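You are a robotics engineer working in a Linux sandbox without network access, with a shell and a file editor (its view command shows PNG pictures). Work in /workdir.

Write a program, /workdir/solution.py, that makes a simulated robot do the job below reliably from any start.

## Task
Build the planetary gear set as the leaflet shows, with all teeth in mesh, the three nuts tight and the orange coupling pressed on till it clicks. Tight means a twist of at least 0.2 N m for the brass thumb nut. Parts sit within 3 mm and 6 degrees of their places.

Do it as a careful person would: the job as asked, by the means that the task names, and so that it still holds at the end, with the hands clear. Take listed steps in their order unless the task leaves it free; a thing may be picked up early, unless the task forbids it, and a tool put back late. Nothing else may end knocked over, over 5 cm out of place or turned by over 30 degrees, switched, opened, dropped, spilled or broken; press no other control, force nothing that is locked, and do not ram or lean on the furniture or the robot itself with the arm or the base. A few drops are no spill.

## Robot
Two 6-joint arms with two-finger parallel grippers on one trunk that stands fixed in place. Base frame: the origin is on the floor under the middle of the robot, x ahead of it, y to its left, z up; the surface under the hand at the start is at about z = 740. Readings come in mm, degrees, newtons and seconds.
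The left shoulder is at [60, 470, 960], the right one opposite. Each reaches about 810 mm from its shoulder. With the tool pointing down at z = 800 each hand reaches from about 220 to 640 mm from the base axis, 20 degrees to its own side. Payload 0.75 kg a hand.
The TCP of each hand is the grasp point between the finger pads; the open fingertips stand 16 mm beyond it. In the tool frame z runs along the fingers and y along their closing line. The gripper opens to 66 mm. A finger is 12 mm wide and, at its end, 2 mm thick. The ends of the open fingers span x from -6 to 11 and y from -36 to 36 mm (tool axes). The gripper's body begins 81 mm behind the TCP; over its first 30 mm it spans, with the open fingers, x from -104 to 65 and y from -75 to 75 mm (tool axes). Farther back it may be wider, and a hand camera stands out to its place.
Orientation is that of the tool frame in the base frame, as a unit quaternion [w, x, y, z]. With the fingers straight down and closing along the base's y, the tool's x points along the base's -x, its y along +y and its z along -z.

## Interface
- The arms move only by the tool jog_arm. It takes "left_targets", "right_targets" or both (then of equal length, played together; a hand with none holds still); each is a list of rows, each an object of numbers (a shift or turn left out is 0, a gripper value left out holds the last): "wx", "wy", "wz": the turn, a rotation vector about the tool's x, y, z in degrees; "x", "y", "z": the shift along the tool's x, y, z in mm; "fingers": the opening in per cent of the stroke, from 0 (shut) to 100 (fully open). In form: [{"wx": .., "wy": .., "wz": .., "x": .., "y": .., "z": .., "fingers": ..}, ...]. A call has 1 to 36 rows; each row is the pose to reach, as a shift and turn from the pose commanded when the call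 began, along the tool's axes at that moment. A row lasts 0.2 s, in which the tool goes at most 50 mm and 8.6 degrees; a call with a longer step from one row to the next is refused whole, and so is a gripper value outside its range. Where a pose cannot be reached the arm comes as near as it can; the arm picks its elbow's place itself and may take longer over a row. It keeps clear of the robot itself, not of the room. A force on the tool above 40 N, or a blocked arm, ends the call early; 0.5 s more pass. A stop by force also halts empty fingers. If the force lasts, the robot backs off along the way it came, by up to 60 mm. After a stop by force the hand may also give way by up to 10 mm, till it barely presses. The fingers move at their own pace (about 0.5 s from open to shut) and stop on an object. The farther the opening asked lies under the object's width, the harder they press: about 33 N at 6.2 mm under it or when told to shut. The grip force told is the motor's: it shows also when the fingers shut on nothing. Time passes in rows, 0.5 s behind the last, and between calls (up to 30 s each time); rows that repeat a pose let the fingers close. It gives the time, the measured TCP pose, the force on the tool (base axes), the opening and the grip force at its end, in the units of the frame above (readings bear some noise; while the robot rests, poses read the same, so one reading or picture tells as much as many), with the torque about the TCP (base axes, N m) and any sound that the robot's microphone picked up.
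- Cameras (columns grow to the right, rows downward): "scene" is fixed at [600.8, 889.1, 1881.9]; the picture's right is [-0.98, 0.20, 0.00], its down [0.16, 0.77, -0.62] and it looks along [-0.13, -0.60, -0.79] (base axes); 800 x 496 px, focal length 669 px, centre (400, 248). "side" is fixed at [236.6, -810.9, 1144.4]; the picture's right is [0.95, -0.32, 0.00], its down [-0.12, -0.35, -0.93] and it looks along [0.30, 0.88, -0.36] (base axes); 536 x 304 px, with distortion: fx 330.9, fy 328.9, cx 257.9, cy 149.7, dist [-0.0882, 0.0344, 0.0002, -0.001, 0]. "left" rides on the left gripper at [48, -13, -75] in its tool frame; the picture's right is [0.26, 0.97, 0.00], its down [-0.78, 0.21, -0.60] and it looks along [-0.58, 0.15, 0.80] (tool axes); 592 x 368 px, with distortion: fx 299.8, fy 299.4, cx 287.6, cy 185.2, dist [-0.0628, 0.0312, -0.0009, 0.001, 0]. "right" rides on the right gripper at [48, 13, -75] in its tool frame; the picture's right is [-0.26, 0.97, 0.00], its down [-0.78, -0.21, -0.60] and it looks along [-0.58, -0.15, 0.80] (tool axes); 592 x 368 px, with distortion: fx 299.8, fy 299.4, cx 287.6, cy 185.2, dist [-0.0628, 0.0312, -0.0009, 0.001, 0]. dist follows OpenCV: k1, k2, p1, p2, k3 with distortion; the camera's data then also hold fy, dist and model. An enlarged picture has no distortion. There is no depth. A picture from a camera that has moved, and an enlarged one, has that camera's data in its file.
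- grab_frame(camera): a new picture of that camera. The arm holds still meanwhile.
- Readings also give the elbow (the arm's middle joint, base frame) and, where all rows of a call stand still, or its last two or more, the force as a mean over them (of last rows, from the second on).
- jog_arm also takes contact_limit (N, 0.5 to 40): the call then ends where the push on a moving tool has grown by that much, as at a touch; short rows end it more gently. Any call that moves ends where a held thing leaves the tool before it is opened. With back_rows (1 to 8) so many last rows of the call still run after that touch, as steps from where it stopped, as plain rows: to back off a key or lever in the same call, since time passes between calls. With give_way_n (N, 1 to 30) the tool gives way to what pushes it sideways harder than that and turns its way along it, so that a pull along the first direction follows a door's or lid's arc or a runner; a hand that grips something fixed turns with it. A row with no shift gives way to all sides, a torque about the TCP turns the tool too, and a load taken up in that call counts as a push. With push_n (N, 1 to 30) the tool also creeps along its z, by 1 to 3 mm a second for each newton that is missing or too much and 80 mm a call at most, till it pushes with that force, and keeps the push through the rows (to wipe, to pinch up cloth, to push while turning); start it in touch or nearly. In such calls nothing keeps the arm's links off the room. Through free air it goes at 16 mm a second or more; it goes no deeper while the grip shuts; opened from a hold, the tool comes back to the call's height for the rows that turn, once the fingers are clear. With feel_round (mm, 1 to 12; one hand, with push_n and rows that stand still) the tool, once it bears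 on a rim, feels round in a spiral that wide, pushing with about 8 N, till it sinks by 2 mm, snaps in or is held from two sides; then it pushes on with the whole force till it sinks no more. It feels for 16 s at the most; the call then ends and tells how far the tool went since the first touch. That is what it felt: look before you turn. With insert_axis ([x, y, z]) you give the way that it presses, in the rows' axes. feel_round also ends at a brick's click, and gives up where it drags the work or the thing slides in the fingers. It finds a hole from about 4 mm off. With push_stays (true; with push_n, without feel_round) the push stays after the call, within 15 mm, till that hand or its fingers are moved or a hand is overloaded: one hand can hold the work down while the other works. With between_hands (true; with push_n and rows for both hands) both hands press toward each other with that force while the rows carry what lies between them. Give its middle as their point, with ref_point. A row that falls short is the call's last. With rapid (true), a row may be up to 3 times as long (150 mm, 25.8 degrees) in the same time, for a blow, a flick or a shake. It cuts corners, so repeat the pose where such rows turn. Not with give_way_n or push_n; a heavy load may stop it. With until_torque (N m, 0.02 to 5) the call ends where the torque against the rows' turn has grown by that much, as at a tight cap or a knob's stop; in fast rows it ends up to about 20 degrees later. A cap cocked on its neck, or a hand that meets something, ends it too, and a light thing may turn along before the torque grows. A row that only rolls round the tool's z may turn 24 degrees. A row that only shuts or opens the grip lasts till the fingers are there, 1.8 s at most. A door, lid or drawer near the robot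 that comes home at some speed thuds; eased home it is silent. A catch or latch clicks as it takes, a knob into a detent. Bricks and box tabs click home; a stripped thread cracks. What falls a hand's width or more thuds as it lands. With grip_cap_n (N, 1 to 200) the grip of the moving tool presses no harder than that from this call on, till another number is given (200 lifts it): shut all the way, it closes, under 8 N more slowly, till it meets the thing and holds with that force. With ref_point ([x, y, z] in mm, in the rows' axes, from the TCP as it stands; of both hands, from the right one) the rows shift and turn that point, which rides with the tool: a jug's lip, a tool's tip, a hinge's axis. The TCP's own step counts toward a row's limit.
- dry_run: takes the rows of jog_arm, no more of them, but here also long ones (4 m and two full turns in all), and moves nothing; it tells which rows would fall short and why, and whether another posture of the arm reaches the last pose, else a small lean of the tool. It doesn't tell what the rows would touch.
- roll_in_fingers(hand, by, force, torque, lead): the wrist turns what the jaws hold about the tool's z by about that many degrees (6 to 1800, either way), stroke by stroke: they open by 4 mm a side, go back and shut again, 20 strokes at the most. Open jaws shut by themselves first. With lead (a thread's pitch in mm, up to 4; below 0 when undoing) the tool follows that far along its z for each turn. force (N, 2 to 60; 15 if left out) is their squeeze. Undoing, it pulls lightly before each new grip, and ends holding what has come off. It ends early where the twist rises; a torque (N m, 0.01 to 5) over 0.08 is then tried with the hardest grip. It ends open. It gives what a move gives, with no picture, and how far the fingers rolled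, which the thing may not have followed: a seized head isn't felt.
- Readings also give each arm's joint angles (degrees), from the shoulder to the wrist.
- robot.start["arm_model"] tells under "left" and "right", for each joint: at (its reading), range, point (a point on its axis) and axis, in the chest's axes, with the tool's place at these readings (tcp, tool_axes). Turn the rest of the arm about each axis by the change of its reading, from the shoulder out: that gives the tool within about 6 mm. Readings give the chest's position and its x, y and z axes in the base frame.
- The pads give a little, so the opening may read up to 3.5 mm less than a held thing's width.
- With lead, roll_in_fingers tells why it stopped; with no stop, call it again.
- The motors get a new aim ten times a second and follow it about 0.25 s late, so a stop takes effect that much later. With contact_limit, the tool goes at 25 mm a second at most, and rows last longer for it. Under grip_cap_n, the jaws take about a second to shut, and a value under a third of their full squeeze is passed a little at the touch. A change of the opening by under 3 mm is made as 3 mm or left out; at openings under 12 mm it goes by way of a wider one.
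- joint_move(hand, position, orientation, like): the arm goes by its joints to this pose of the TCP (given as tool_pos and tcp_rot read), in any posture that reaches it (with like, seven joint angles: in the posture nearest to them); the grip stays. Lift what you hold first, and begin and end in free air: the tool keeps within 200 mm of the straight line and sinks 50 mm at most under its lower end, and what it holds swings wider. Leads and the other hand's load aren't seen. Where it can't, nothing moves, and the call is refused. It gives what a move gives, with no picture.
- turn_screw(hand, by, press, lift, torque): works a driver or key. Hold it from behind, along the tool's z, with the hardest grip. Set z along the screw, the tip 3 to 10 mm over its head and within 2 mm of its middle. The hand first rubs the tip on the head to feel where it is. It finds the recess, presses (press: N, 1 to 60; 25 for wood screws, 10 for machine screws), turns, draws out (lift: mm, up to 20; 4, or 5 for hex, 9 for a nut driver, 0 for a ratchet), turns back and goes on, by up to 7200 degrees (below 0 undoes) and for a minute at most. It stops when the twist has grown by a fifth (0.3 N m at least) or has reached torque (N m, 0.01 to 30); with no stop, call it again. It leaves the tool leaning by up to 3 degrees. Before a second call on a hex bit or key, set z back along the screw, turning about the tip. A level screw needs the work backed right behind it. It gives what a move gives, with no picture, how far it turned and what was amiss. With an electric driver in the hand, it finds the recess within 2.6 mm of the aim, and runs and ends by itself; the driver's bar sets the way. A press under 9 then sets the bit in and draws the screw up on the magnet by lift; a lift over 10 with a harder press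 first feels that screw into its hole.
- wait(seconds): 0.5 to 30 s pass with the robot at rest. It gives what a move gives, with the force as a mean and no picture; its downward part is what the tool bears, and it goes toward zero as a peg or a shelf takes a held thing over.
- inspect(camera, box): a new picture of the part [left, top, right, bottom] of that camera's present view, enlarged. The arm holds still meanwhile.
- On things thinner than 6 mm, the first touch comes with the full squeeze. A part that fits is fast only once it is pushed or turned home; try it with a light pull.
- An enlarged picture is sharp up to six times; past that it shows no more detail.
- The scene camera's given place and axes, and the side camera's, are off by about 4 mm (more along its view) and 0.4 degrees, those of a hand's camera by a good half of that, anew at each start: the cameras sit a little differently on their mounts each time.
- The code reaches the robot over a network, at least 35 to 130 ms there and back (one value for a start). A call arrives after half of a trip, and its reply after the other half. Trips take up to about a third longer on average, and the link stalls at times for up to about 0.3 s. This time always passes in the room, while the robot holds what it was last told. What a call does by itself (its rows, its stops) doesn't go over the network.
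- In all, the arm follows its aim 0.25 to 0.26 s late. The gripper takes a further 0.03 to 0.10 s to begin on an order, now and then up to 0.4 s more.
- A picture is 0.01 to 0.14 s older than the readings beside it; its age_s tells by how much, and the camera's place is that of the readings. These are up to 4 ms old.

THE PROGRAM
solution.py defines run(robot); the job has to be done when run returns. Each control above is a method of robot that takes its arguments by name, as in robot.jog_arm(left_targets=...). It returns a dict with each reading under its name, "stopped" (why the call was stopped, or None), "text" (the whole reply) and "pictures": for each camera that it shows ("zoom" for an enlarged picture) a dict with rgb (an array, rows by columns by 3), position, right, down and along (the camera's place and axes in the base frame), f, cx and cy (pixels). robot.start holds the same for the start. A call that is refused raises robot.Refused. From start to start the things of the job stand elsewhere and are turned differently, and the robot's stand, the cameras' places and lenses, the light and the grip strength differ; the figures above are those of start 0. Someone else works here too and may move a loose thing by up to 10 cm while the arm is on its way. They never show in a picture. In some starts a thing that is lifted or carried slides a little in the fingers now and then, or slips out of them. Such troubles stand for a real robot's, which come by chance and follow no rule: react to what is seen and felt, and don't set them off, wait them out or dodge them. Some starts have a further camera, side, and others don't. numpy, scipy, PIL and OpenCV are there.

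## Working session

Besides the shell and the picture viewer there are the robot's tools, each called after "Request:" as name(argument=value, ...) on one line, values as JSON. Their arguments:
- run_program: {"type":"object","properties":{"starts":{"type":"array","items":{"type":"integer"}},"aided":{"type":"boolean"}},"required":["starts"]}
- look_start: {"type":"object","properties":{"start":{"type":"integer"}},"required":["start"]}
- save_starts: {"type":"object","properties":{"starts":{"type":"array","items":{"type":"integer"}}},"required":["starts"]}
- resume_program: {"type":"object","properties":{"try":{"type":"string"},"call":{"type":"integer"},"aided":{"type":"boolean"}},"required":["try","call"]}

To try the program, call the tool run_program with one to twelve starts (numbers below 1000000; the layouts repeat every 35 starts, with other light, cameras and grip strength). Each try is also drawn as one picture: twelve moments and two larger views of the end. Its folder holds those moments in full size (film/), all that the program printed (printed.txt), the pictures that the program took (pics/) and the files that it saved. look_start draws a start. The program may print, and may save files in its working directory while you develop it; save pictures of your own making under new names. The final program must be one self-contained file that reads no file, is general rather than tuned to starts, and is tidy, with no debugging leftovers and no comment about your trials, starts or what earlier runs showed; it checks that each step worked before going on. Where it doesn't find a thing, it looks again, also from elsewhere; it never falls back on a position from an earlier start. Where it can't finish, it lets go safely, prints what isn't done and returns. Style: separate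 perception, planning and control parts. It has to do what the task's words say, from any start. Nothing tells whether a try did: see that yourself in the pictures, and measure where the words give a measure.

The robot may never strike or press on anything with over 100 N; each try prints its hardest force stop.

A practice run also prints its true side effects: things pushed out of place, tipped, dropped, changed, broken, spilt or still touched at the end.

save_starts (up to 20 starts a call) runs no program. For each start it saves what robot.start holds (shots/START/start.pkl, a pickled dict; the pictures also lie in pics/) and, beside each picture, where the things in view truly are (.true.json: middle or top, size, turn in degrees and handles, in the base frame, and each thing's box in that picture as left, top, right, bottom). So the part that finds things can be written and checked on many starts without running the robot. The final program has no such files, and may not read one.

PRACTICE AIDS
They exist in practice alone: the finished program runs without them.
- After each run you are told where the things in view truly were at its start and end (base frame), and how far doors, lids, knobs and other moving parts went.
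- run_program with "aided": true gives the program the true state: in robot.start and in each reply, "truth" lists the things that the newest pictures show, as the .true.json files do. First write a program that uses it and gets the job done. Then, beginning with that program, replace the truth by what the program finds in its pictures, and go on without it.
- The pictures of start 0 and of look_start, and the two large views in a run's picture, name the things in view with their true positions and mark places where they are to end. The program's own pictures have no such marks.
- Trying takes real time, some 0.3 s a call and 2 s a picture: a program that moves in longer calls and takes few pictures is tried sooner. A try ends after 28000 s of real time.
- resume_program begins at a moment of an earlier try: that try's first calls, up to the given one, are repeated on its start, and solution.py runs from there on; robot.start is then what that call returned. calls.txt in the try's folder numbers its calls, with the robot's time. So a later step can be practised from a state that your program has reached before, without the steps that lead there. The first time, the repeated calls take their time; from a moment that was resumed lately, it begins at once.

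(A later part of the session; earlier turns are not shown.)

View /workdir/v/t.png

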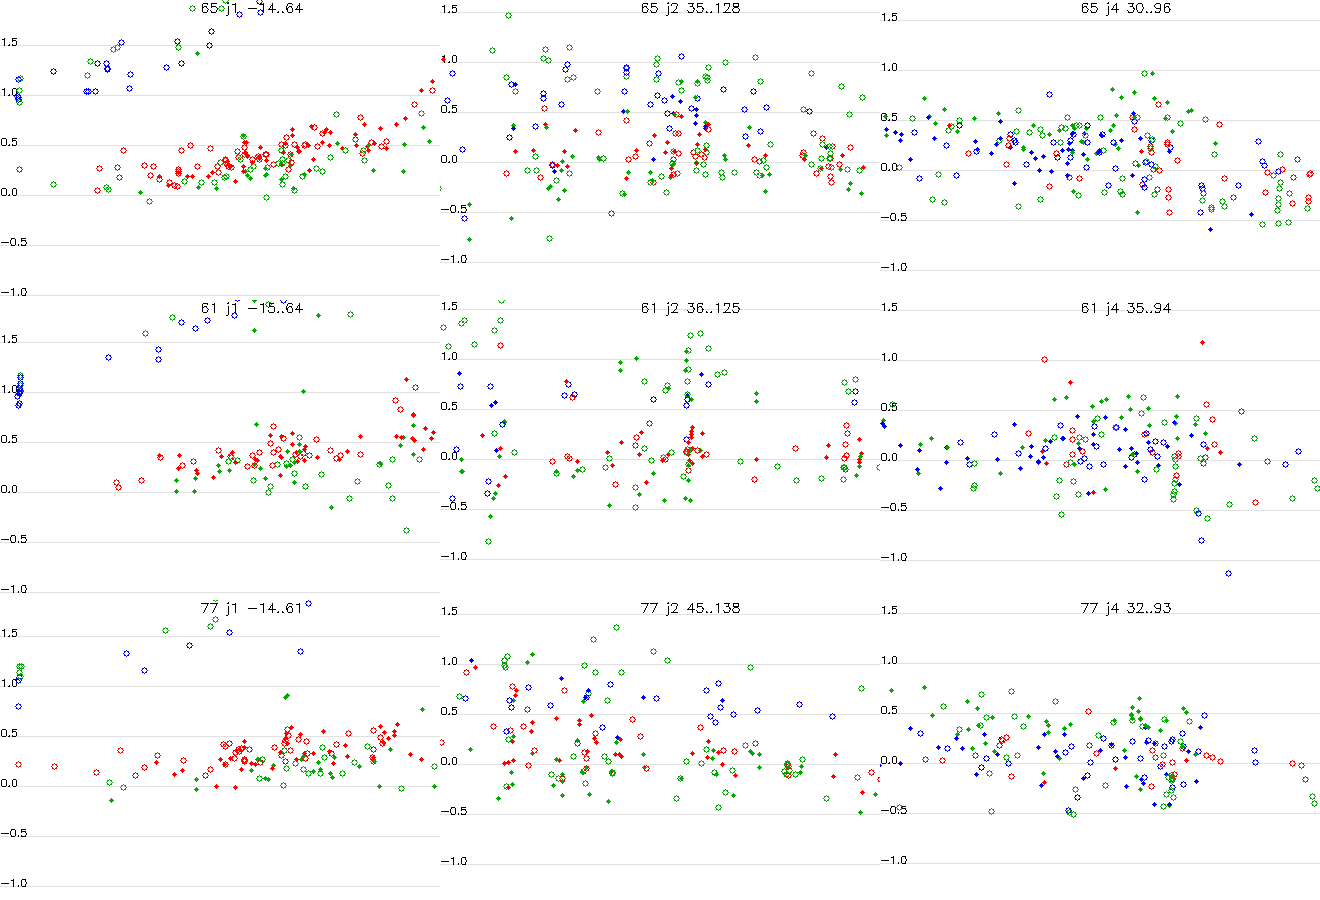

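```bash
cd /workdir; wc -l src/*.py; cat src/l_job.py
```

```text
   125 src/a_geometry.py
   105 src/b_kinematics.py
   156 src/c_shape.py
   171 src/d_parts.py
   219 src/e_fit.py
    42 src/f_calib.py
   154 src/g_find.py
   171 src/h_bench.py
   374 src/i_plan.py
   124 src/j_arm.py
   410 src/k_hand.py
   222 src/l_job.py
  2273 total


# ======================================================================== the job

class Unfinished(Exception):
    """The job cannot go on."""


class Job:
    """The order of the work, and what to do when a step fails."""

    CALIBRATION_VIEWS = [(260, 20, 35, 30, 0), (260, 10, -35, -30, 0), (230, 0, 0, 50, -15), (230, 0, 0, -50, 15), (250, 35, 0, 0, 0)]

    def __init__(self, robot):
        models = [ArmModel(side) for side in ('left', 'right')]
        self.bench = Bench(models)
        self.hands = [Builder(robot, model, self.bench) for model in models]
        self.hands[0].partner, self.hands[1].partner = self.hands[::-1]
        self.builder = None

    def sight_housing(self, hand, aims):
        """Searches for the housing round these points; gives a picture of it and its fit."""
        for aim, swing in itertools.product(aims, (0, 25)):
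            for _ in range(2):
                if not hand.view(np.array([*aim[:2], TABLE + 20]), 340, 0, swing):
                    break
                picture = hand.look()
                spots = [picture.on_level(picture.pixels(patch.spot), TABLE + 25) for patch in green_patches(picture)[:3]]
                fits = [fit_housing(picture, upright([*spot[:2], TABLE]), 55) for spot in spots]
                if not fits:
                    break
                fit = max(fits, key=merit_of)
                if fit.score > 0.62 and fit.count > 200:
                    return picture, fit
                aim = spots[0]
        raise Unfinished('the housing was not found')

    def calibrate(self, hand):
        """Measures the housing from several sides, which tells the errors of the arm and its camera."""
        bench = self.bench
        aims = [(500, 90), (500, -150), (500, 300)]
        picture, fit = self.sight_housing(hand, [bench.housing.position] + aims if bench.housing else aims)
        if not bench.housing:
            bench.place_housing(fit.pose)
        bench.learn(picture, fit)
        for manner in self.CALIBRATION_VIEWS:
            if hand.view(bench.housing.position + UP * 50, *manner):
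                picture = hand.look(ball(bench.housing.position + UP * 45, 95), 0.12)
                fit = fit_housing(picture, bench.housing.pose, 35, (-4, 0, 4))
                if fit.score > 0.55 and fit.count > 150:
                    bench.learn(picture, fit)

    def survey(self, hand, distance, patience, sought=None):
        """Looks over the table on this arm's side, each time from where most of it is still unseen.

        What known things hide is looked at as often as patience tells. The survey ends when all of the sought kinds are found.
        """
        table, sign = self.bench.table, np.sign(SHOULDERS[hand.side][1])
        share = TableMap.WORK_AREA & (sign * TableMap.CELLS[..., 1] > -20)
        if hand.width < STROKE - 2:
            hand.park()
        wide = hand.look()
        views = [(view, table.would_search(wide, view @ hand.model.mount) & share) for view in survey_views(hand.model, distance)]
        while sought is None or set(sought) & set(self.bench.missing()):
            wanted = ~table.searched & (table.looks < patience)
            gains = np.array([np.sum(cells & wanted) * TableMap.CELL ** 2 for _, cells in views])
            if gains.max() < (1500 if sought else 7000):
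                break
            ways = [np.abs(hand.model.joints_for(view) - hand.joints).max() for view, _ in views]
            hand.travel(views[int(np.argmax(gains / np.add(ways, 150)))][0], STROKE)
            hand.scan()

    def set_up(self):
        for hand in self.hands:
            hand.park()
        for hand in self.hands:
            self.calibrate(hand)
            self.survey(hand, 380, 1)
        self.bench.table.conclude(self.bench.things)
        for hand in self.hands[::-1]:
            if self.bench.missing():
                self.survey(hand, 330, 2, self.bench.missing())
        for kind in self.bench.missing():
            self.search(kind)
        self.bench.table.conclude(self.bench.things)
        self.builder = choose_builder(self.hands, self.bench)
        return True

    def search(self, kind):
        """Looks for a part: first round where one was lost, then over the whole table."""
        bench = self.bench
        bench.table.search_anew()
        for thing in [thing for thing in bench.lost if thing.kind is kind]:
            bench.lost.remove(thing)
            for distance, swing in ((330, 0), (300, 40), (300, -40)):
                hand = min(self.hands, key=lambda hand: reach_of(hand.side, thing.position) - 60 * (not hand.parked))
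                if kind in bench.missing() and hand.view(np.array([*thing.position[:2], TABLE]), distance, -6, swing):
                    hand.scan()
        for distance in (380, 270):
            bench.table.search_anew()
            for hand in sorted(self.hands, key=lambda hand: hand.parked):
                if kind in bench.missing():
                    self.survey(hand, distance, 2, [kind])

    def find_housing_again(self, hand):
        bench = self.bench
        for swing in (25, -25):
            hand.view(bench.housing.position + UP * 50, 260, 0, swing)
            picture = hand.look(bench.housing.bounds, 0.15)
            fit = fit_housing(picture, bench.housing.pose, 30, range(-30, 31, 4))
            if fit.score < 0.55:
                picture, fit = self.sight_housing(hand, [bench.housing.position])
            if swing > 0:
                bench.place_housing(fit.pose)
            bench.learn(picture, fit)

    def drag(self, plan):
        hand, thing, shift = plan.arm, plan.thing, plan.goal[:3, 3] - plan.thing.position
        if thing is self.bench.housing:
            if self.bench.see_assembly(hand.hover(thing, plan.grasp)).score < 0.4:
                return self.find_housing_again(hand)
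        else:
            hand.find_again(thing, plan.grasp)
        hand.close_on(thing, plan.grasp)
        hand.pull(thing, shift)
        if thing is self.bench.housing:
            self.find_housing_again(hand)

    def perform(self, plan):
        """Carries a plan out, or first takes one part out of its way."""
        if plan.blockers:
            name = plan.thing.kind.name
            plan = cheapest(plan_clearing(self.hands, self.builder, self.bench, blocker, plan.ground) for blocker in plan.blockers)
            if not plan:
                raise Unfinished(f'there is no room to move the {name}')
        try:
            {'mount': plan.arm.mount, 'carry': plan.arm.carry, 'drag': self.drag}[plan.action](plan)
        except Mishap:
            plan.thing.failures.append((plan.arm.side, plan.grasp.heading))
            raise

    def bring_housing(self):
        """Takes a step toward having the housing where the builder reaches all of it; tells whether it is there."""
        plan = plan_housing(self.hands, self.builder, self.bench)
        if not plan:
            raise Unfinished('the housing cannot be brought within reach')
        if plan.action:
            self.perform(plan)
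        return not plan.action

    def advance(self, kind):
        """Takes a step toward mounting a part of this kind."""
        bench = self.bench
        if not bench.loose(kind):
            self.search(kind)
        if not bench.loose(kind):
            raise Unfinished(f'no {kind.name} was found')
        things = [thing for thing in bench.loose(kind) if bench.in_housing(thing)] or bench.loose(kind)
        plan = plan_part(self.hands, self.builder, bench, things)
        if not plan:
            raise Unfinished(f'the {kind.name} cannot be taken')
        ring_is_next = kind is RING and plan.action == 'mount' and not plan.blockers and not bench.in_housing(plan.thing)
        if not ring_is_next or self.builder.check_mesh():
            self.perform(plan)

    def put_down(self):
        """Sets whatever a hand still holds down on the table."""
        for hand in self.hands:
            if thing := hand.held:
                thing.pose = hand.tool @ hand.hold
                clear = self.bench.housing.position[2] + thing.kind.seat + thing.kind.catches[0] + 10
                hand.rise(max(15.0, (clear - thing.position[2]) * self.bench.in_housing(thing)), 4)
                place = resting_place(hand.model, self.bench, thing, hand.hold)
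                if place is None:
                    raise Unfinished(f'there is no room to set the {thing.kind.name} down')
                hand.set_down(place)

    def attempt(self, step, *arguments):
        """Clears up after what went wrong before, then tries a step; gives what the step tells."""
        try:
            self.put_down()
            while self.bench.lost:
                self.search(self.bench.lost[0].kind)
            return step(*arguments)
        except Mishap as mishap:
            print(f'Trying again: {mishap}.')
            return False

    def remaining(self):
        return [kind for kind in LEAFLET if len(self.bench.mounted(kind)) < kind.count]

    def build(self):
        if not self.builder and not any(self.attempt(self.set_up) for _ in range(3)):
            raise Unfinished('the table could not be looked over')
        if len(self.bench.mounted()) == 1 and not any(self.attempt(self.bring_housing) for _ in range(16)):
            raise Unfinished('the housing does not come within reach')
        steps = collections.Counter()
        while self.remaining():
            kind = self.remaining()[0]
            steps[kind] += 1
            if steps[kind] > 14 + 4 * kind.count:
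                raise Unfinished(f'the {kind.name} failed too often')
            self.attempt(self.advance, kind)

    def finish(self):
        """Lets go safely and takes the hands out of the way."""
        for step in [self.put_down] + [hand.park for hand in sorted(self.hands, key=lambda hand: hand.parked)]:
            try:
                step()
            except (Mishap, Unfinished) as trouble:
                print(f'While letting go, {trouble}.')


def run(robot):
    job = Job(robot)
    try:
        job.build()
    except (Unfinished, Mishap, robot.Refused) as trouble:
        print(f'Stopping: {trouble}.')
    job.finish()
    left = [kind.name for kind in job.remaining()]
    print('Not mounted: ' + ', '.join(left) + '.' if left else 'The gear set is built.')
```

```bash
cd /workdir; cat src/k_hand.py
```

```text
class Mishap(Exception):
    """A step did not go as planned."""


class Hand(Arm):
    """What an arm does with the things on the bench: look at them, take them, carry them and set them down."""

    def __init__(self, robot, model, bench):
        super().__init__(robot, model)
        self.bench, self.partner, self.parked = bench, None, False
        self.held, self.hold, self.idle_sag = None, None, self.extra_sag

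    def empty(self):
        """Takes note that the part is no longer in the fingers; gives that part."""
        thing, self.held, self.extra_sag = self.held, None, self.idle_sag
        thing.pose = self.tool @ self.hold
        return thing

    def stopped(self, reason):
        """Passes on why a call was stopped, unless the part has left the fingers."""
        if self.held and self.width < self.held.kind.grip[0] - 5.5:
            thing = self.empty()
            if not self.bench.in_housing(thing):
                self.bench.lose(thing)
            raise Mishap(f'the {thing.kind.name} slipped out of the fingers')
        return reason

    def rise(self, height, step=8.0, **options):
        goal = within_reach(self.model, shifted(self.tool, UP * height), self.held.kind.weight if self.held else 0.0)
        return self.stopped(self.follow(between(self.tool, goal, step), free=False, **options))

    def ease(self):
        """Takes the push off whatever the hand bears on."""
        self.follow([self.tool] * 2, free=False)

    def go(self, goal, opening=None):
        for _ in range(3):
            self.anchor()
            path = route(self.model, self.tool, goal, self.bench, self.held, self.hold)
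            if self.stopped(self.follow(path, opening=opening)) in (None, 'out of reach'):
                return
            self.rise(20)
        raise Mishap(f'the {self.side} arm was stopped on its way')

    def park(self):
        if not self.parked:
            heading = -10 * np.sign(SHOULDERS[self.side][1])
            self.go(pose(leaning(heading), SHOULDERS[self.side] + polar(270, heading, 20)), STROKE)
            self.parked = True

    def travel(self, goal, opening=None):
        self.partner.park()
        self.parked = False
        self.go(goal, opening)

    def view(self, point, distance, *manner):
        """Brings the camera to look at a point; tells whether the arm can."""
        tool = viewpoint(self.model, point, distance, *manner)
        if tool is not None:
            self.travel(tool, STROKE)
        return tool is not None

    def scan(self):
        """Takes a wide picture, and a closer one of each patch in it that no known thing accounts for."""
        bench, wide, tried = self.bench, self.look(), []

        def worth_a_look(patch):
            return (likely_kinds(patch, bench.missing()) and not bench.table.was_dismissed(patch)
                    and all(np.linalg.norm(patch.spot - old.spot) > 6 or patch.area < 0.7 * old.area for old in tried))

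        while patch := next(filter(worth_a_look, strange_patches(wide, bench.things)), None):
            tried.append(patch)
            close = self.look(ball(patch.spot, patch.radius + 22), 0.0)
            if thing := identify(bench, wide, close, patch, likely_kinds(patch, bench.missing())):
                bench.add(thing)
            else:
                bench.table.dismissed.append(patch)
        bench.table.note(wide, bench.things)

    def hover(self, thing, grasp):
        """Goes over a thing with open fingers; gives a picture of it."""
        rise = max(45.0, 25 + min(thing.kind.height, 71) - thing.kind.grip[1])
        obstacles = np.vstack([self.bench.obstacles(), self.bench.table.clutter])
        self.travel(hover_pose(self.model, grasp_pose(thing.kind, thing.pose, *grasp[1:]), rise, obstacles), STROKE)
        return self.look(np.vstack([thing.bounds, ball(thing.position, 30)]), 0.15)

    def close_on(self, thing, grasp):
        """Comes down round a thing from over it and grips it."""
        kind, tool = thing.kind, grasp_pose(thing.kind, thing.pose, *grasp[1:])
        opening = min(STROKE, kind.grip[0] + 12)
        over = shifted(tool, UP * max(13 + min(kind.height, 71) - kind.grip[1], self.tool[2, 3] - tool[2, 3] - 25))
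        stopped = self.follow(between(self.tool, within_reach(self.model, over), 8), opening=opening) or self.glide(tool, 8)
        for least in (1.6, 2.5, 3.0):
            if not stopped and least < np.linalg.norm((self.tool - tool)[:3, 3]) < 8:
                stopped = self.follow([tool] * 2)
        if not stopped and np.linalg.norm((self.tool - tool)[:3, 3]) < 4:
            self.hold, self.idle_sag = inverse(self.tool) @ thing.pose, self.extra_sag
            self.grip(0)
            if abs(self.width - kind.grip[0] + 0.7) < 3.5:
                if not grasp.side:
                    self.hold[1, 3] -= apply(self.hold, [0, 0, kind.grip[1]])[1]
                return
            self.grip(opening)
        self.rise(45)
        raise Mishap(f'the fingers missed the {kind.name}')

    def find_again(self, thing, grasp):
        """Looks at a part from over it, and makes sure that it still stands where it did."""
        fit = self.bench.see_loose(self.hover(thing, grasp), thing)
        if fit.score < 0.5:
            self.bench.lose(thing)
            raise Mishap(f'the {thing.kind.name} is not where it was')
        thing.pose = fit.pose

    def take(self, thing, grasp):
        self.find_again(thing, grasp)
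        self.close_on(thing, grasp)
        self.held = thing
        self.stopped(self.glide(within_reach(self.model, shifted(self.tool, UP * 35), thing.kind.weight), 8))
        self.see_held()

    def see_held(self):
        """Measures how the part sits in the fingers."""
        self.held.pose = self.tool @ self.hold
        picture = self.look(self.held.bounds, 0.15)
        fit = self.bench.see_held(picture, self.held, self.hold)
        if fit.score > 0.35:
            self.hold = inverse(picture.tool) @ fit.pose
        self.held.pose = picture.tool @ self.hold

    def over(self, goal, height):
        """The tool's pose that holds the part at this height over its goal."""
        return shifted(goal, UP * height) @ inverse(self.hold)

    def offset(self, goal):
        """The twist from the goal to the part in the fingers."""
        return pose_twist(inverse(goal) @ self.tool @ self.hold)

    def height(self, goal):
        """How far the highest side of the part in the fingers stands over its goal."""
        offset = self.offset(goal)
        return offset[2] + self.held.kind.radius * math.radians(max(0.0, np.linalg.norm(offset[3:5]) - 1.5))

    def sink(self, goal, height, step=2.0):
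        return self.stopped(self.follow(between(self.tool, self.over(goal, height), step, 1.0), free=False))

    def let_go(self, spare):
        """Opens the fingers a little and draws them off the part that they held."""
        thing = self.empty()
        self.ease()
        self.grip(thing.kind.grip[0] + spare)
        self.rise(min(thing.kind.height, 71) - thing.kind.grip[1] + 25, 5.0)
        self.anchor()

    def set_down(self, goal):
        thing = self.held
        self.travel(self.over(goal, 25))
        self.see_held()
        self.sink(goal, 6, 5.0)
        self.sink(goal, -3)
        if self.offset(goal)[2] > 2.5:
            self.sink(goal, -6)
        if self.offset(goal)[2] > 4:
            self.bench.table.keep_off(goal[:3, 3])
            raise Mishap(f'the {thing.kind.name} does not come down on the table')
        self.let_go(10)
        thing.pose = pose(aligning(thing.pose[:3, 2], goal[:3, 2]) @ thing.pose[:3, :3], [*thing.position[:2], goal[2, 3]])

    def carry(self, move):
        self.take(move.thing, move.grasp)
        self.set_down(move.goal)

    def pull(self, thing, shift):
        """Draws the thing in the fingers over the table, leaning into its friction bit by bit."""
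        start, way, lead = self.tool, unit(shift), np.zeros(6)
        for _ in range(int(np.linalg.norm(shift) / 6) + 12):
            done = (self.tool - start)[:3, 3] @ way
            left = np.linalg.norm(shift) - done
            if left < 4 or self.width < thing.kind.grip[0] - 5:
                break
            aim = self.model.joints_for(shifted(start, way * (done + min(left, 14))))
            if self.send(between(self.command, chain(self.side, aim - self.droop(aim)[0] + lead)[0], 7, 2)):
                lead = np.zeros(6)
            else:
                lead = lead + 0.6 * (aim - self.joints)
        self.held = thing
        self.let_go(12)
        thing.pose = upright([*thing.position[:2], TABLE], yaw_of(thing.pose))


class Builder(Hand):
    """A hand that also puts parts into the housing."""

    def see_goal(self, goal):
        """The place for the held part, as a new picture shows it."""
        picture = self.look()
        self.held.pose = picture.tool @ self.hold
        self.bench.see_assembly(picture)
        return self.bench.slot_near(self.held.kind, goal)

    def line_up(self, goal, height):
        """Brings the part straight over its place, no lower than this height; gives that place."""
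        for round_ in range(4):
            goal = self.see_goal(goal)
            offset = self.offset(goal)
            if not self.held.kind.pitch:
                goal, offset[5] = goal @ pose(about_z(offset[5])), 0.0
            if np.linalg.norm(offset[:2]) < 0.8 + 0.15 * round_ and np.abs(offset[3:]).max() < 0.7:
                break
            self.stopped(self.follow(between(self.tool, self.over(goal, np.clip(offset[2] - 1, height - 1.5, height + 2)), 1.5, 0.7)))
        return goal

    def work_in(self, goal, width, force):
        """Presses the part lightly on what it caught on, and circles and twists it till it finds its way."""
        height, twist = self.height(goal), min(5.0, math.degrees(width / self.held.kind.radius))
        path, forces = [], []
        for step in range(17):
            swell = min(1, step / 3, (16 - step) / 3)
            place = upright(polar(width * swell, 45 * step, height), twist * swell * math.sin(1.25 * step))
            path.append(goal @ place @ inverse(self.hold))
            forces.append(-UP * force * min(1, (step + 1) / 2))
        self.stopped(self.follow(path, forces=forces))

    def sinks_to(self, goal, low):
        """Lowers the part toward a height; tells whether it has come down that far."""
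        self.sink(goal, low)
        if self.held.kind.period or self.height(goal) > max(low + 3, 1.8):
            self.see_held()
        return self.height(goal) < max(low + 3.5, 1.8)

    def get_down(self, goal, low):
        """Lowers the part to a height, past whatever it catches on; gives its goal, which a gear may have turned."""
        hold, tries = self.hold, [(1.5, 4, 0), (3.0, 6, 0), (1.5, 9, 9), (3.0, 9, -18)]
        while not self.sinks_to(goal, low):
            if not tries or np.linalg.norm(pose_twist(inverse(hold) @ self.hold)[3:]) > 20:
                raise Mishap(f'the {self.held.kind.name} caught on its way in')
            (width, force, angle), height = tries.pop(0), self.height(goal)
            if angle and self.held.kind is SUN and abs(height - SUN.catches[-1]) < 1.5:
                self.sink(goal, height + 3)
                goal = goal @ pose(about_z(angle))
                self.sink(goal, height + 3)
                self.sink(goal, height - 1)
            self.work_in(goal, width, force)
        return goal

    def lower(self, goal):
        kind = self.held.kind
        for catch in [catch for catch in kind.catches if catch < self.height(goal) + 2]:
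            if self.height(goal) > catch + 12:
                self.stopped(self.glide(self.over(goal, catch + 6), 4, free=False))
                goal = self.line_up(goal, catch + 5)
            goal = self.get_down(goal, max(catch - 7, -3))
        while kind not in (NUT, COUPLING) and self.height(goal) > 1.8:
            goal = self.get_down(goal, max(self.height(goal) - 12, -3))
        return goal

    def press_home(self, goal):
        """Pushes the coupling on till it clicks."""
        for force in (8, 14, 20, 26, 32):
            tool = self.over(goal, self.offset(goal)[2])
            self.stopped(self.follow([tool] * 4, forces=[-UP * force * share for share in (0.7, 0.85, 1, 1)]))
            if {'snap', 'click'} & set(self.sounds):
                return
        raise Mishap('the coupling does not click')

    def roll(self, angle, step, opening, **options):
        """Sets the fingers, then turns the hand about its own axis."""
        count = math.ceil(abs(angle) / step)
        rows = [{'fingers': 100 * opening / STROKE}] + [{'wz': angle * (row + 1) / count} for row in range(count)]
        self.note(self.robot.jog_arm(**{self.side + '_targets': rows}, **options))
        self.command = self.command @ pose(about_z(angle))
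        if stopped := self.reply['stopped']:
            self.lose_track(stopped=True)
            self.ease()
        return stopped

    def take_new_hold(self, nut, goal):
        """Lets go of the nut, turns back and centres the fingers on it; gives its height over its seat."""
        self.roll(-158 - solve_joints(self.side, self.command)[5], 23.9, 34)
        self.bench.see_assembly(self.look())
        goal = self.bench.slot_near(NUT, goal)
        fit = self.bench.see_mounted(self.look(apply(goal, ball(UP * 12, 22))), nut, goal)
        offset = pose_twist(inverse(goal) @ fit.pose)
        if fit.score < 0.6 or np.linalg.norm(offset[:2]) > 2.5:
            raise Mishap('the nut is not on its stud')
        nut.pose = fit.pose
        middle = goal[:3, 3] + UP * (offset[2] + NUT.grip[1] + TIP - 0.5)
        if np.linalg.norm(self.tool[:3, 3] - middle) > 1.8:
            self.follow(between(self.tool, pose(aligning(self.tool[:3, 2], -UP) @ self.tool[:3, :3], middle), 1.5), free=False)
        return offset[2]

    def screw_down(self, nut, goal):
        """Runs the nut down its stud with a light grip, then tightens it slowly with a firm one."""
        self.ease()
        self.roll(158 - solve_joints(self.side, self.command)[5], 23.9, 22.5)
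        heights = [self.take_new_hold(nut, goal)]
        while heights[-1] > 1.9 and (len(heights) < 4 or heights[-4] - heights[-1] > 0.6):
            self.roll(min(316, (heights[-1] - 1.3) * 360 / THREAD_PITCH), 23.9, 22.5)
            heights.append(self.take_new_hold(nut, goal))
        if heights[-1] > 3:
            raise Mishap('the nut does not run down its stud')
        for _ in range(6):
            if self.roll(155, 4.5, 0, until_torque=0.2) or self.roll(145, 4.5, 0, until_torque=0.2):
                torques = []
                while len(torques) < 6 and (len(torques) < 3 or max(torques) < NUT_TORQUE):
                    self.roll(2.5, 3, 0)
                    torques.append(self.reply[self.side + '_torque'][2])
                self.ease()
                if max(torques) >= NUT_TORQUE:
                    return
            self.take_new_hold(nut, goal)
        raise Mishap('the nut does not come tight')

    def tighten(self, goal):
        """Screws the nut in the fingers down, and draws the hand off it."""
        nut = self.empty()
        try:
            self.screw_down(nut, goal)
        finally:
            self.grip(34)
            self.rise(45, 6)
            self.anchor()
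            self.roll(-solve_joints(self.side, self.command)[5], 23.9, STROKE)

    def measure(self, thing, goal):
        """A close look at a part in the housing; gives its fit and its place."""
        picture = self.look(apply(goal, thing.kind.bounds), 0.3)
        self.bench.see_assembly(picture)
        goal = self.bench.slot_near(thing.kind, goal)
        return self.bench.see_mounted(picture, thing, goal), goal

    def inspect_mounted(self, thing, goal):
        """Steps back from a part that was let go in the housing, and makes sure that it sits in its place."""
        self.rise(40, 14, opening=STROKE)
        best, slack = None, min(len(thing.failures), 2)
        for swing in (None, -30, 30):
            if swing:
                self.view(goal[:3, 3], 220, 12, swing)
            self.bench.see_assembly(self.look(self.bench.housing.bounds), learn=True)
            fit, goal = self.measure(thing, self.bench.slot_near(thing.kind, goal))
            if fit.score > (best.score - 0.05 if best else 0.45):
                best, thing.pose, offset = fit, fit.pose, pose_twist(inverse(goal) @ fit.pose)
                in_mesh = not thing.kind.teeth or abs(offset[5]) < 6.5 + 1.5 * slack
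                if in_mesh and np.abs(offset[:3]).max() < 1.9 + 0.4 * slack and np.linalg.norm(offset[3:5]) < 3 + slack:
                    thing.pose = upright([*fit.pose[:2, 3], goal[2, 3]], yaw_of(fit.pose))
                    return self.bench.set_mounted(thing)
        if not best:
            self.bench.lose(thing)
        raise Mishap(f'the {thing.kind.name} does not sit in its place')

    def check_mesh(self):
        """Measures how the planets' teeth stand. One on whose teeth the ring gear would land no longer counts as mounted."""
        bench, errors = self.bench, {}
        self.view(bench.housing.position + UP * PLANET.seat, 190)
        bench.see_assembly(self.look(bench.housing.bounds), learn=True)
        for planet in bench.mounted(PLANET):
            fit = bench.see_mounted(self.look(planet.bounds, 0.3), planet, planet.pose)
            planet.pose = upright(planet.position, yaw_of(fit.pose))
            errors[planet] = abs(wrap(yaw_of(fit.pose) - bench.meshing_yaw(PLANET), PLANET.pitch))
        worst = max(errors, key=errors.get)
        worst.mounted = errors[worst] < 0.28 * PLANET.pitch
        return worst.mounted

    def bring(self, move):
        """Takes a part from the table and holds it straight over its place; gives that place."""
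        thing, kind, yaw = move.thing, move.thing.kind, yaw_of(move.thing.pose)
        self.take(thing, move.grasp)
        goal = self.bench.slot_near(kind, move.goal @ pose(about_z(yaw_of(thing.pose) - yaw)))
        self.travel(self.over(goal, kind.catches[0] + 7))
        self.see_held()
        return self.line_up(goal, kind.catches[0] + 3)

    def take_again(self, move):
        """Grips a part that does not sit right in the housing and lifts it clear of what it caught on; gives its place."""
        thing, kind = move.thing, move.thing.kind
        self.find_again(thing, move.grasp)
        self.close_on(thing, move.grasp)
        self.held = thing
        self.see_held()
        goal = self.bench.slot_near(kind, thing.pose)
        height = self.height(goal)
        if kind is NUT and height < 5.5:
            return goal
        if height > 1.8 or kind is SUN:
            height = min([catch for catch in kind.catches if catch > height - 4], default=height) + 2
        self.sink(goal, height + 2)
        self.see_held()
        return self.line_up(goal, height + 2)

    def mount(self, move):
        thing, kind, goal = move.thing, move.thing.kind, move.goal
        self.sounds = []
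        try:
            goal = self.lower(self.take_again(move) if self.bench.in_housing(thing) else self.bring(move))
            if kind is COUPLING:
                self.press_home(goal)
        except Mishap:
            if self.held and kind is CARRIER_TOP:             # a sun gear that is a tooth off forces the pins aside
                self.bench.mounted(SUN)[0].mounted = False
            if self.held or kind in (NUT, COUPLING) or thing not in self.bench.things or not self.bench.in_housing(thing):
                raise
            self.grip(kind.grip[0] + 6)
            self.rise(kind.height + 25, 5.0)
        if self.held and kind is NUT:
            self.tighten(goal)
        elif self.held:
            self.let_go(6)
        self.inspect_mounted(thing, goal)
```

```bash
cd /workdir; cat src/j_arm.py src/h_bench.py
```

```text
# ======================================================================== control

class Arm:
    """One arm with its gripper and camera. It is told true poses, and makes up for the joints' sag and friction."""

    STIFFNESS = np.array([1.05, 4.0, 4.0, 1.0, 2.5, 0.5])        # of the joints, in N m a degree

    def __init__(self, robot, model):
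        self.robot, self.model, self.side = robot, model, model.side
        start = robot.start['pictures'][self.side]
        self.lens = float(start['f']), np.array([start['cx'], start['cy']]), np.array(start['rgb'].shape[1::-1])
        self.extra_sag, self.extra_friction, self.sounds = np.zeros(6), np.zeros(6), []
        self.note(robot.start)
        self.lose_track()

    def read_pose(self, reply):
        w, x, y, z = reply[self.side + '_tcp_rot']
        return pose(Rotation.from_quat([x, y, z, w]).as_matrix(), reply[self.side + '_tool_pos'])

    def note(self, reply):
        self.reply, self.joints = reply, solve_joints(self.side, self.read_pose(reply))
        self.width, self.force = reply[self.side + '_gripper_width'], np.array(reply[self.side + '_wrist_force'])
        self.sounds += re.findall(r'\w+', str(reply.get('heard', '')))

    @property
    def tool(self):
        return self.model.tool(self.joints)

    def droop(self, joints):
        """How far each joint sags from its command, and how far friction makes it trail."""
        load = shoulder_load(self.side, joints)
        sag = np.array([0, 0.139 * load + 0.06, 0.35, 0, 0, 0]) + self.extra_sag
        friction = np.array([0.12, 0.315 + 0.062 * abs(load), 0.3, 0.1, 0.25, 0.15]) + self.extra_friction
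        return sag, np.maximum(friction, 0.03)

    def lose_track(self, stopped=False):
        """Guesses the commanded pose after a call that changed it by itself."""
        sag = 0 if stopped else self.droop(self.joints)[0]
        self.command, self.tracked = chain(self.side, self.joints - sag)[0], False

    def anchor(self):
        """In free air: tells the commanded pose outright, so that it is known again."""
        if not self.tracked:
            x, y, z, w = Rotation.from_matrix(self.command[:3, :3]).as_quat()
            try:
                self.note(self.robot.joint_move(hand=self.side, position=self.command[:3, 3].tolist(),
                                                orientation=[float(w), float(x), float(y), float(z)]))
                self.tracked = True
            except self.robot.Refused:
                pass

    def send(self, commands, opening=None, **options):
        """Plays commanded poses as rows; gives the reason if the call was stopped."""
        steps = []
        for command in commands:
            steps += between(steps[-1] if steps else self.command, command, 48, 8.3)
        for first in range(0, len(steps), 36):
            rows = [dict(zip(('x', 'y', 'z', 'wx', 'wy', 'wz'), pose_twist(inverse(self.command) @ step).tolist()))
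                    for step in steps[first:first + 36]]
            if opening is not None:
                rows[0]['fingers'] = float(np.clip(100 * opening / STROKE, 0, 100))
            self.note(self.robot.jog_arm(**{self.side + '_targets': rows}, **options))
            self.command = steps[first:first + 36][-1]
            if self.reply['stopped']:
                self.lose_track(stopped=True)
                return self.reply['stopped']
            if re.search(rf'out of reach[^(]* {len(rows)} \(', self.reply['text']):
                self.lose_track()
                return 'out of reach'
        return None

    def lead_for(self, joints, force):
        """How far the joints' commands must lead for the fingertips to push with this force."""
        tool, points, axes = chain(self.side, joints)
        return np.cross(axes, apply(tool, Gripper.PINCH) - points) @ force / 1000 / self.STIFFNESS

    def follow(self, path, free=True, forces=None, **options):
        """Takes the tool along true poses, a row each, pushing with the given forces if any.

        Moves in free air teach the arm its sag and friction.
        """
        sag, friction = self.droop(self.joints)
        last = self.joints
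        way = np.clip((solve_joints(self.side, self.command) + sag - last) / friction, -1, 1)
        commands = []
        for tool, force in zip(path, itertools.repeat(np.zeros(3)) if forces is None else forces):
            goal = self.model.joints_for(tool)
            (sag, friction), lead = self.droop(goal), self.lead_for(goal, force)
            way, last = np.clip(way + (goal - last) / 0.04, -1, 1), goal
            commands.append(chain(self.side, goal - sag + lead + np.clip(way + lead / 0.07, -1, 1) * friction)[0])
        stopped = self.send(commands, **options)
        if free and forces is None and not stopped:
            miss = (self.joints - last) * (np.abs(way) > 0.99)
            scatter = np.clip(miss, -0.3, 0.3)
            self.extra_sag = np.clip(self.extra_sag + 0.3 * scatter + 0.8 * (miss - scatter), -4, 4)
            self.extra_friction = np.clip(self.extra_friction - 0.08 * scatter * way, -0.4, 0.5)
        return stopped

    def glide(self, goal, step=12.0, **options):
        """Moves straight to a pose, slowing down toward its end."""
        start = self.tool
        near = between(goal, start, min(step, 4.0), 1.5)[0]
        return self.follow(between(start, near, step) + between(near, goal, 2.0, 0.8), **options)

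    def grip(self, opening, **options):
        """Moves the fingers alone."""
        return self.send([self.command], opening, **options)

    def look(self, points=None, margin=0.1):
        """A picture from the hand's camera, enlarged round the given points."""
        focal, centre, size = self.lens
        low, high = np.zeros(2), size
        if points is not None:
            seen = apply(inverse(self.tool @ self.model.mount), points)
            pixels = np.clip(seen[:, :2] / np.maximum(seen[:, 2:], 1) * focal + centre, 0, size)
            low, high = pixels.min(0), pixels.max(0)
        box = size * np.clip(np.max((high - low) / size) * (1 + 2 * margin), 1 / 6, 1)
        corner = np.clip((low + high - box) / 2, 0, size - box)
        reply = self.robot.inspect(camera=self.side, box=[int(v) for v in np.r_[corner, corner + box]])
        picture = Picture(reply['pictures']['zoom'], self.model, self.width)
        self.joints = picture.joints
        return picture


class Bench:
    """What is known about the things on the table, and how pictures keep it up to date."""

    TURNING = (CARRIER, PIN, BUSH, PLANET, CARRIER_TOP)

    def __init__(self, models):
        self.calibration = Calibration(models)
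        self.housing, self.things, self.table = None, [], TableMap()
        self.lost = []                              # the parts that went missing, each where it was last known

    def place_housing(self, roughly):
        """Takes note of a new place of the housing."""
        self.calibration.housing_moved(roughly)
        if not self.housing:
            self.housing = Thing(HOUSING, self.calibration.housing)
            self.housing.mounted = True
            self.things.append(self.housing)
        self.move_group(self.mounted(), self.housing, self.calibration.housing)

    def learn(self, picture, fit):
        """Takes a measurement of the housing into the calibration."""
        self.calibration.add(picture.model, picture.joints, inverse(picture.camera) @ fit.pose, fit.information)
        self.move_group(self.mounted(), self.housing, self.calibration.housing)

    def lose(self, thing):
        self.things.remove(thing)
        self.lost.append(thing)

    def set_mounted(self, thing):
        thing.mounted = True
        if len(self.mounted(thing.kind)) == thing.kind.count:
            self.things = [other for other in self.things if other.mounted or other.kind is not thing.kind]

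    def in_housing(self, thing):
        return thing.position[2] > TABLE + 20 and np.linalg.norm((thing.position - self.housing.position)[:2]) < 80

    def add(self, new):
        """Takes in a thing that was found; it replaces what was thought to stand in its place."""
        def stays(thing):
            if PARTS_BLOCK in (thing.kind, new.kind):
                return thing.kind is not new.kind
            return thing.mounted or min(map(thing.gap_to, new.crown[::3])) > 2.5

        self.things = list(filter(stays, self.things)) + [new]

    def imagine(self, things):
        """This bench with other things on it, for planning."""
        bench = copy.copy(self)
        bench.things = things
        return bench

    def loose(self, kind=None):
        return [thing for thing in self.things if not thing.mounted and thing.kind in ([kind] if kind else LEAFLET)]

    def missing(self):
        return [kind for kind in LEAFLET + [PARTS_BLOCK] if sum(thing.kind is kind for thing in self.things) < kind.count]

    def mounted(self, *kinds):
        return [thing for thing in self.things if thing.mounted and (not kinds or thing.kind in kinds)]

    def obstacles(self, *but):
        return np.vstack([thing.crown for thing in self.things if thing not in but] + [np.zeros((0, 3))])

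    def hiders(self, *but, near=None):
        return [(thing.kind.shape, thing.pose) for thing in self.things if thing not in but
                and (near is None or np.linalg.norm(thing.position[:2] - near[:2]) < 80 + thing.kind.radius)]

    def meshing_yaw(self, kind):
        """The turn at which a gear's teeth mesh as the carrier stands; the ring gear has a tooth in line with each stud."""
        housing = yaw_of(self.housing.pose)
        return housing + (4 if kind is SUN else -2) * (yaw_of(self.mounted(CARRIER)[0].pose) - housing)

    def slots(self, kind):
        """The free places in the housing for this kind of part."""
        if kind is PIN:
            carrier = self.mounted(CARRIER)[0]
            spots = [(apply(carrier.pose, [*hole, 22]), carrier) for hole in PIN_HOLES]
        elif kind in (BUSH, PLANET):
            spots = [(apply(pin.pose, [0, 0, pin.kind.height]), pin) for pin in self.mounted(PIN if kind is BUSH else BUSH)]
        elif kind is NUT:
            spots = [(apply(self.housing.pose, [*stud, 101]), self.housing) for stud in STUDS]
        else:
            base = {SUN: CARRIER, CARRIER_TOP: CARRIER, SMALL_BEARING: SUN, COUPLING: SUN}.get(kind, HOUSING)
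            spots = [(apply(thing.pose, [0, 0, thing.kind.height]), thing) for thing in self.mounted(base)]
        yaw = self.meshing_yaw(kind) if kind.teeth else yaw_of(spots[0][1].pose) + (60 if kind is CARRIER else 0)
        return [upright([x, y, self.housing.position[2] + kind.seat], yaw) for (x, y, _), _ in spots
                if all(math.hypot(x - other.position[0], y - other.position[1]) > 12 for other in self.mounted(kind))]

    def slot_near(self, kind, goal):
        """The free place that is nearest to a goal, turned as nearly like the goal as the part allows."""
        slot = min(self.slots(kind), key=lambda slot: np.linalg.norm((slot - goal)[:3, 3]))
        yaw = yaw_of(goal) + (wrap(yaw_of(slot) - yaw_of(goal), kind.pitch) if kind.pitch else 0)
        return pose(aligning(UP, self.housing.pose[:3, 2]) @ about_z(yaw), slot[:3, 3])

    def move_group(self, group, lead, placed):
        change = twist_pose(pose_twist(placed @ inverse(lead.pose)))
        for thing in group:
            thing.pose = change @ thing.pose

    def fit_group(self, picture, group, lead, prior, spread, reaches):
        shape = Shape()
        for thing in group:
            relative = inverse(lead.pose) @ thing.pose
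            shape.include(thing.kind.shape, upright(relative[:3, 3], yaw_of(relative)))
        hiders = self.hiders(*group, near=lead.position)
        return picture.refine(shape, lead.pose, looseness(spread), hiders, prior, reaches)

    def see_assembly(self, picture, learn=False):
        """Sets the housing, with all that is in it, to where this picture shows it; then finds the carrier's turn."""
        fixed = [thing for thing in self.mounted() if thing.kind not in self.TURNING]
        self.move_group(self.mounted(), self.housing, self.calibration.housing)
        fit = self.fit_group(picture, fixed, self.housing, None, (1, 1, 0.7, 0.15, 0.15, 0.4), (2.5, 1.5, 0.8, 0.5, 0.3))
        if learn and fit.score > 0.5 and fit.count > 120:
            self.learn(picture, fit)
        if fit.score > 0.3:
            self.move_group(self.mounted(), self.housing, fit.pose)
        if self.mounted(CARRIER) and not self.mounted(COVER):
            self.see_carrier(picture)
        return fit

    def see_carrier(self, picture):
        group, carrier = self.mounted(*self.TURNING), self.mounted(CARRIER)[0]
        centred = self.housing.pose @ upright([0, 0, CARRIER.seat], yaw_of(inverse(self.housing.pose) @ carrier.pose))
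        fit = self.fit_group(picture, group, carrier, centred, (0.2, 0.2, 0.3, 0.3, 0.3, 3), (2.5, 1.5, 0.8, 0.5, 0.3))
        if fit.score > 0.3:
            self.move_group(group, carrier, fit.pose)
        return fit

    def see_mounted(self, picture, thing, expected):
        """Fits a part near its place in the housing; it may still stand too high, or ride on one side."""
        kind, hiders = thing.kind, self.hiders(thing, near=expected[:3, 3])
        starts = [thing.pose] + [shifted(expected, UP * height) for height in np.arange(0, kind.catches[0] + 5, 2.0)]
        if kind is CARRIER_TOP:
            starts += [expected @ pose(turn(polar(8.5, angle + 30)), 3.7 * UP) for angle in range(0, 360, 60)]
        fits = [picture.refine(kind.shape, start, looseness((0.7, 0.7, 2, 2, 2, 5)), hiders) for start in starts]
        return picture.turn_to_teeth(kind, max(fits, key=merit_of), hiders)

    def fit_standing(self, picture, kind, guess, reach, turns, but=None):
        """Fits a thing that stands within reach of the guess: on the table, or askew on the parts block."""
        hiders, grain = self.hiders(but, near=guess[:3, 3]), 2.0 if kind.period else 1.0
        guesses = [guess @ pose(about_z(angle)) for angle in turns]
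        fits = []
        for start in picture.slide(kind.shape, guesses, reach, hiders, keep=4, grain=grain):
            flat = upright([*start[:2, 3], TABLE], yaw_of(start))
            fits.append(picture.refine(kind.shape, start, looseness((5, 5, 0.5, 0.15, 0.15, 5)), hiders, flat, (2, 1.2, 0.8, 0.5, 0.3, 0.3)))
            if kind in LEAFLET and any(thing.kind is PARTS_BLOCK and thing.gap_to(start[:3, 3]) < kind.radius for thing in self.things):
                spread = (5, 5, 3, 6, 6, 5) if kind.radius > 25 else (5, 5, 3, 0.5, 0.5, 5)
                fit = picture.refine(kind.shape, start, looseness(spread), hiders, flat, (4, 3, 2, 1.5, 1.2, 0.8, 0.5, 0.3, 0.3))
                fits.append(fit._replace(score=fit.score - 0.03))
        return max(fits, key=merit_of, default=Fit(guess, 0.0, 0, np.zeros((6, 6))))

    def see_loose(self, picture, thing):
        """Fits a part near the place where it was last seen."""
        if self.in_housing(thing):
            self.see_assembly(picture)
            return self.see_mounted(picture, thing, self.slot_near(thing.kind, thing.pose))
        return self.fit_standing(picture, thing.kind, thing.pose, 14, (-6, -3, 0, 3, 6) if thing.kind.period else (0,), thing)

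    def see_held(self, picture, thing, hold):
        """Fits the part in the fingers; hold is its pose in the tool's frame as last known."""
        pinch, hiders = picture.tool @ pose(position=Gripper.PINCH), self.hiders(thing, near=(picture.tool @ hold)[:3, 3])
        fits = []
        for slide, tip in ((0, 0), (0, 6), (0, -6), (-3, 0), (3, 0), (0, 12), (0, -12), (-3, 8), (-3, -8), (3, 8), (3, -8)):
            expected = pinch @ pose(about_y(tip), [0, 0, slide]) @ inverse(pinch) @ picture.tool @ hold
            fits.append(picture.refine(thing.kind.shape, expected, looseness((1.5, 1, 1.5, 1.5, 2.5, 2), expected, pinch),
                                       hiders, reaches=(2.5, 1.8, 1.2, 0.8, 0.5, 0.3, 0.3)))
            if fits[-1].score > 0.65:
                break
        return picture.turn_to_teeth(thing.kind, max(fits, key=merit_of), hiders)
```

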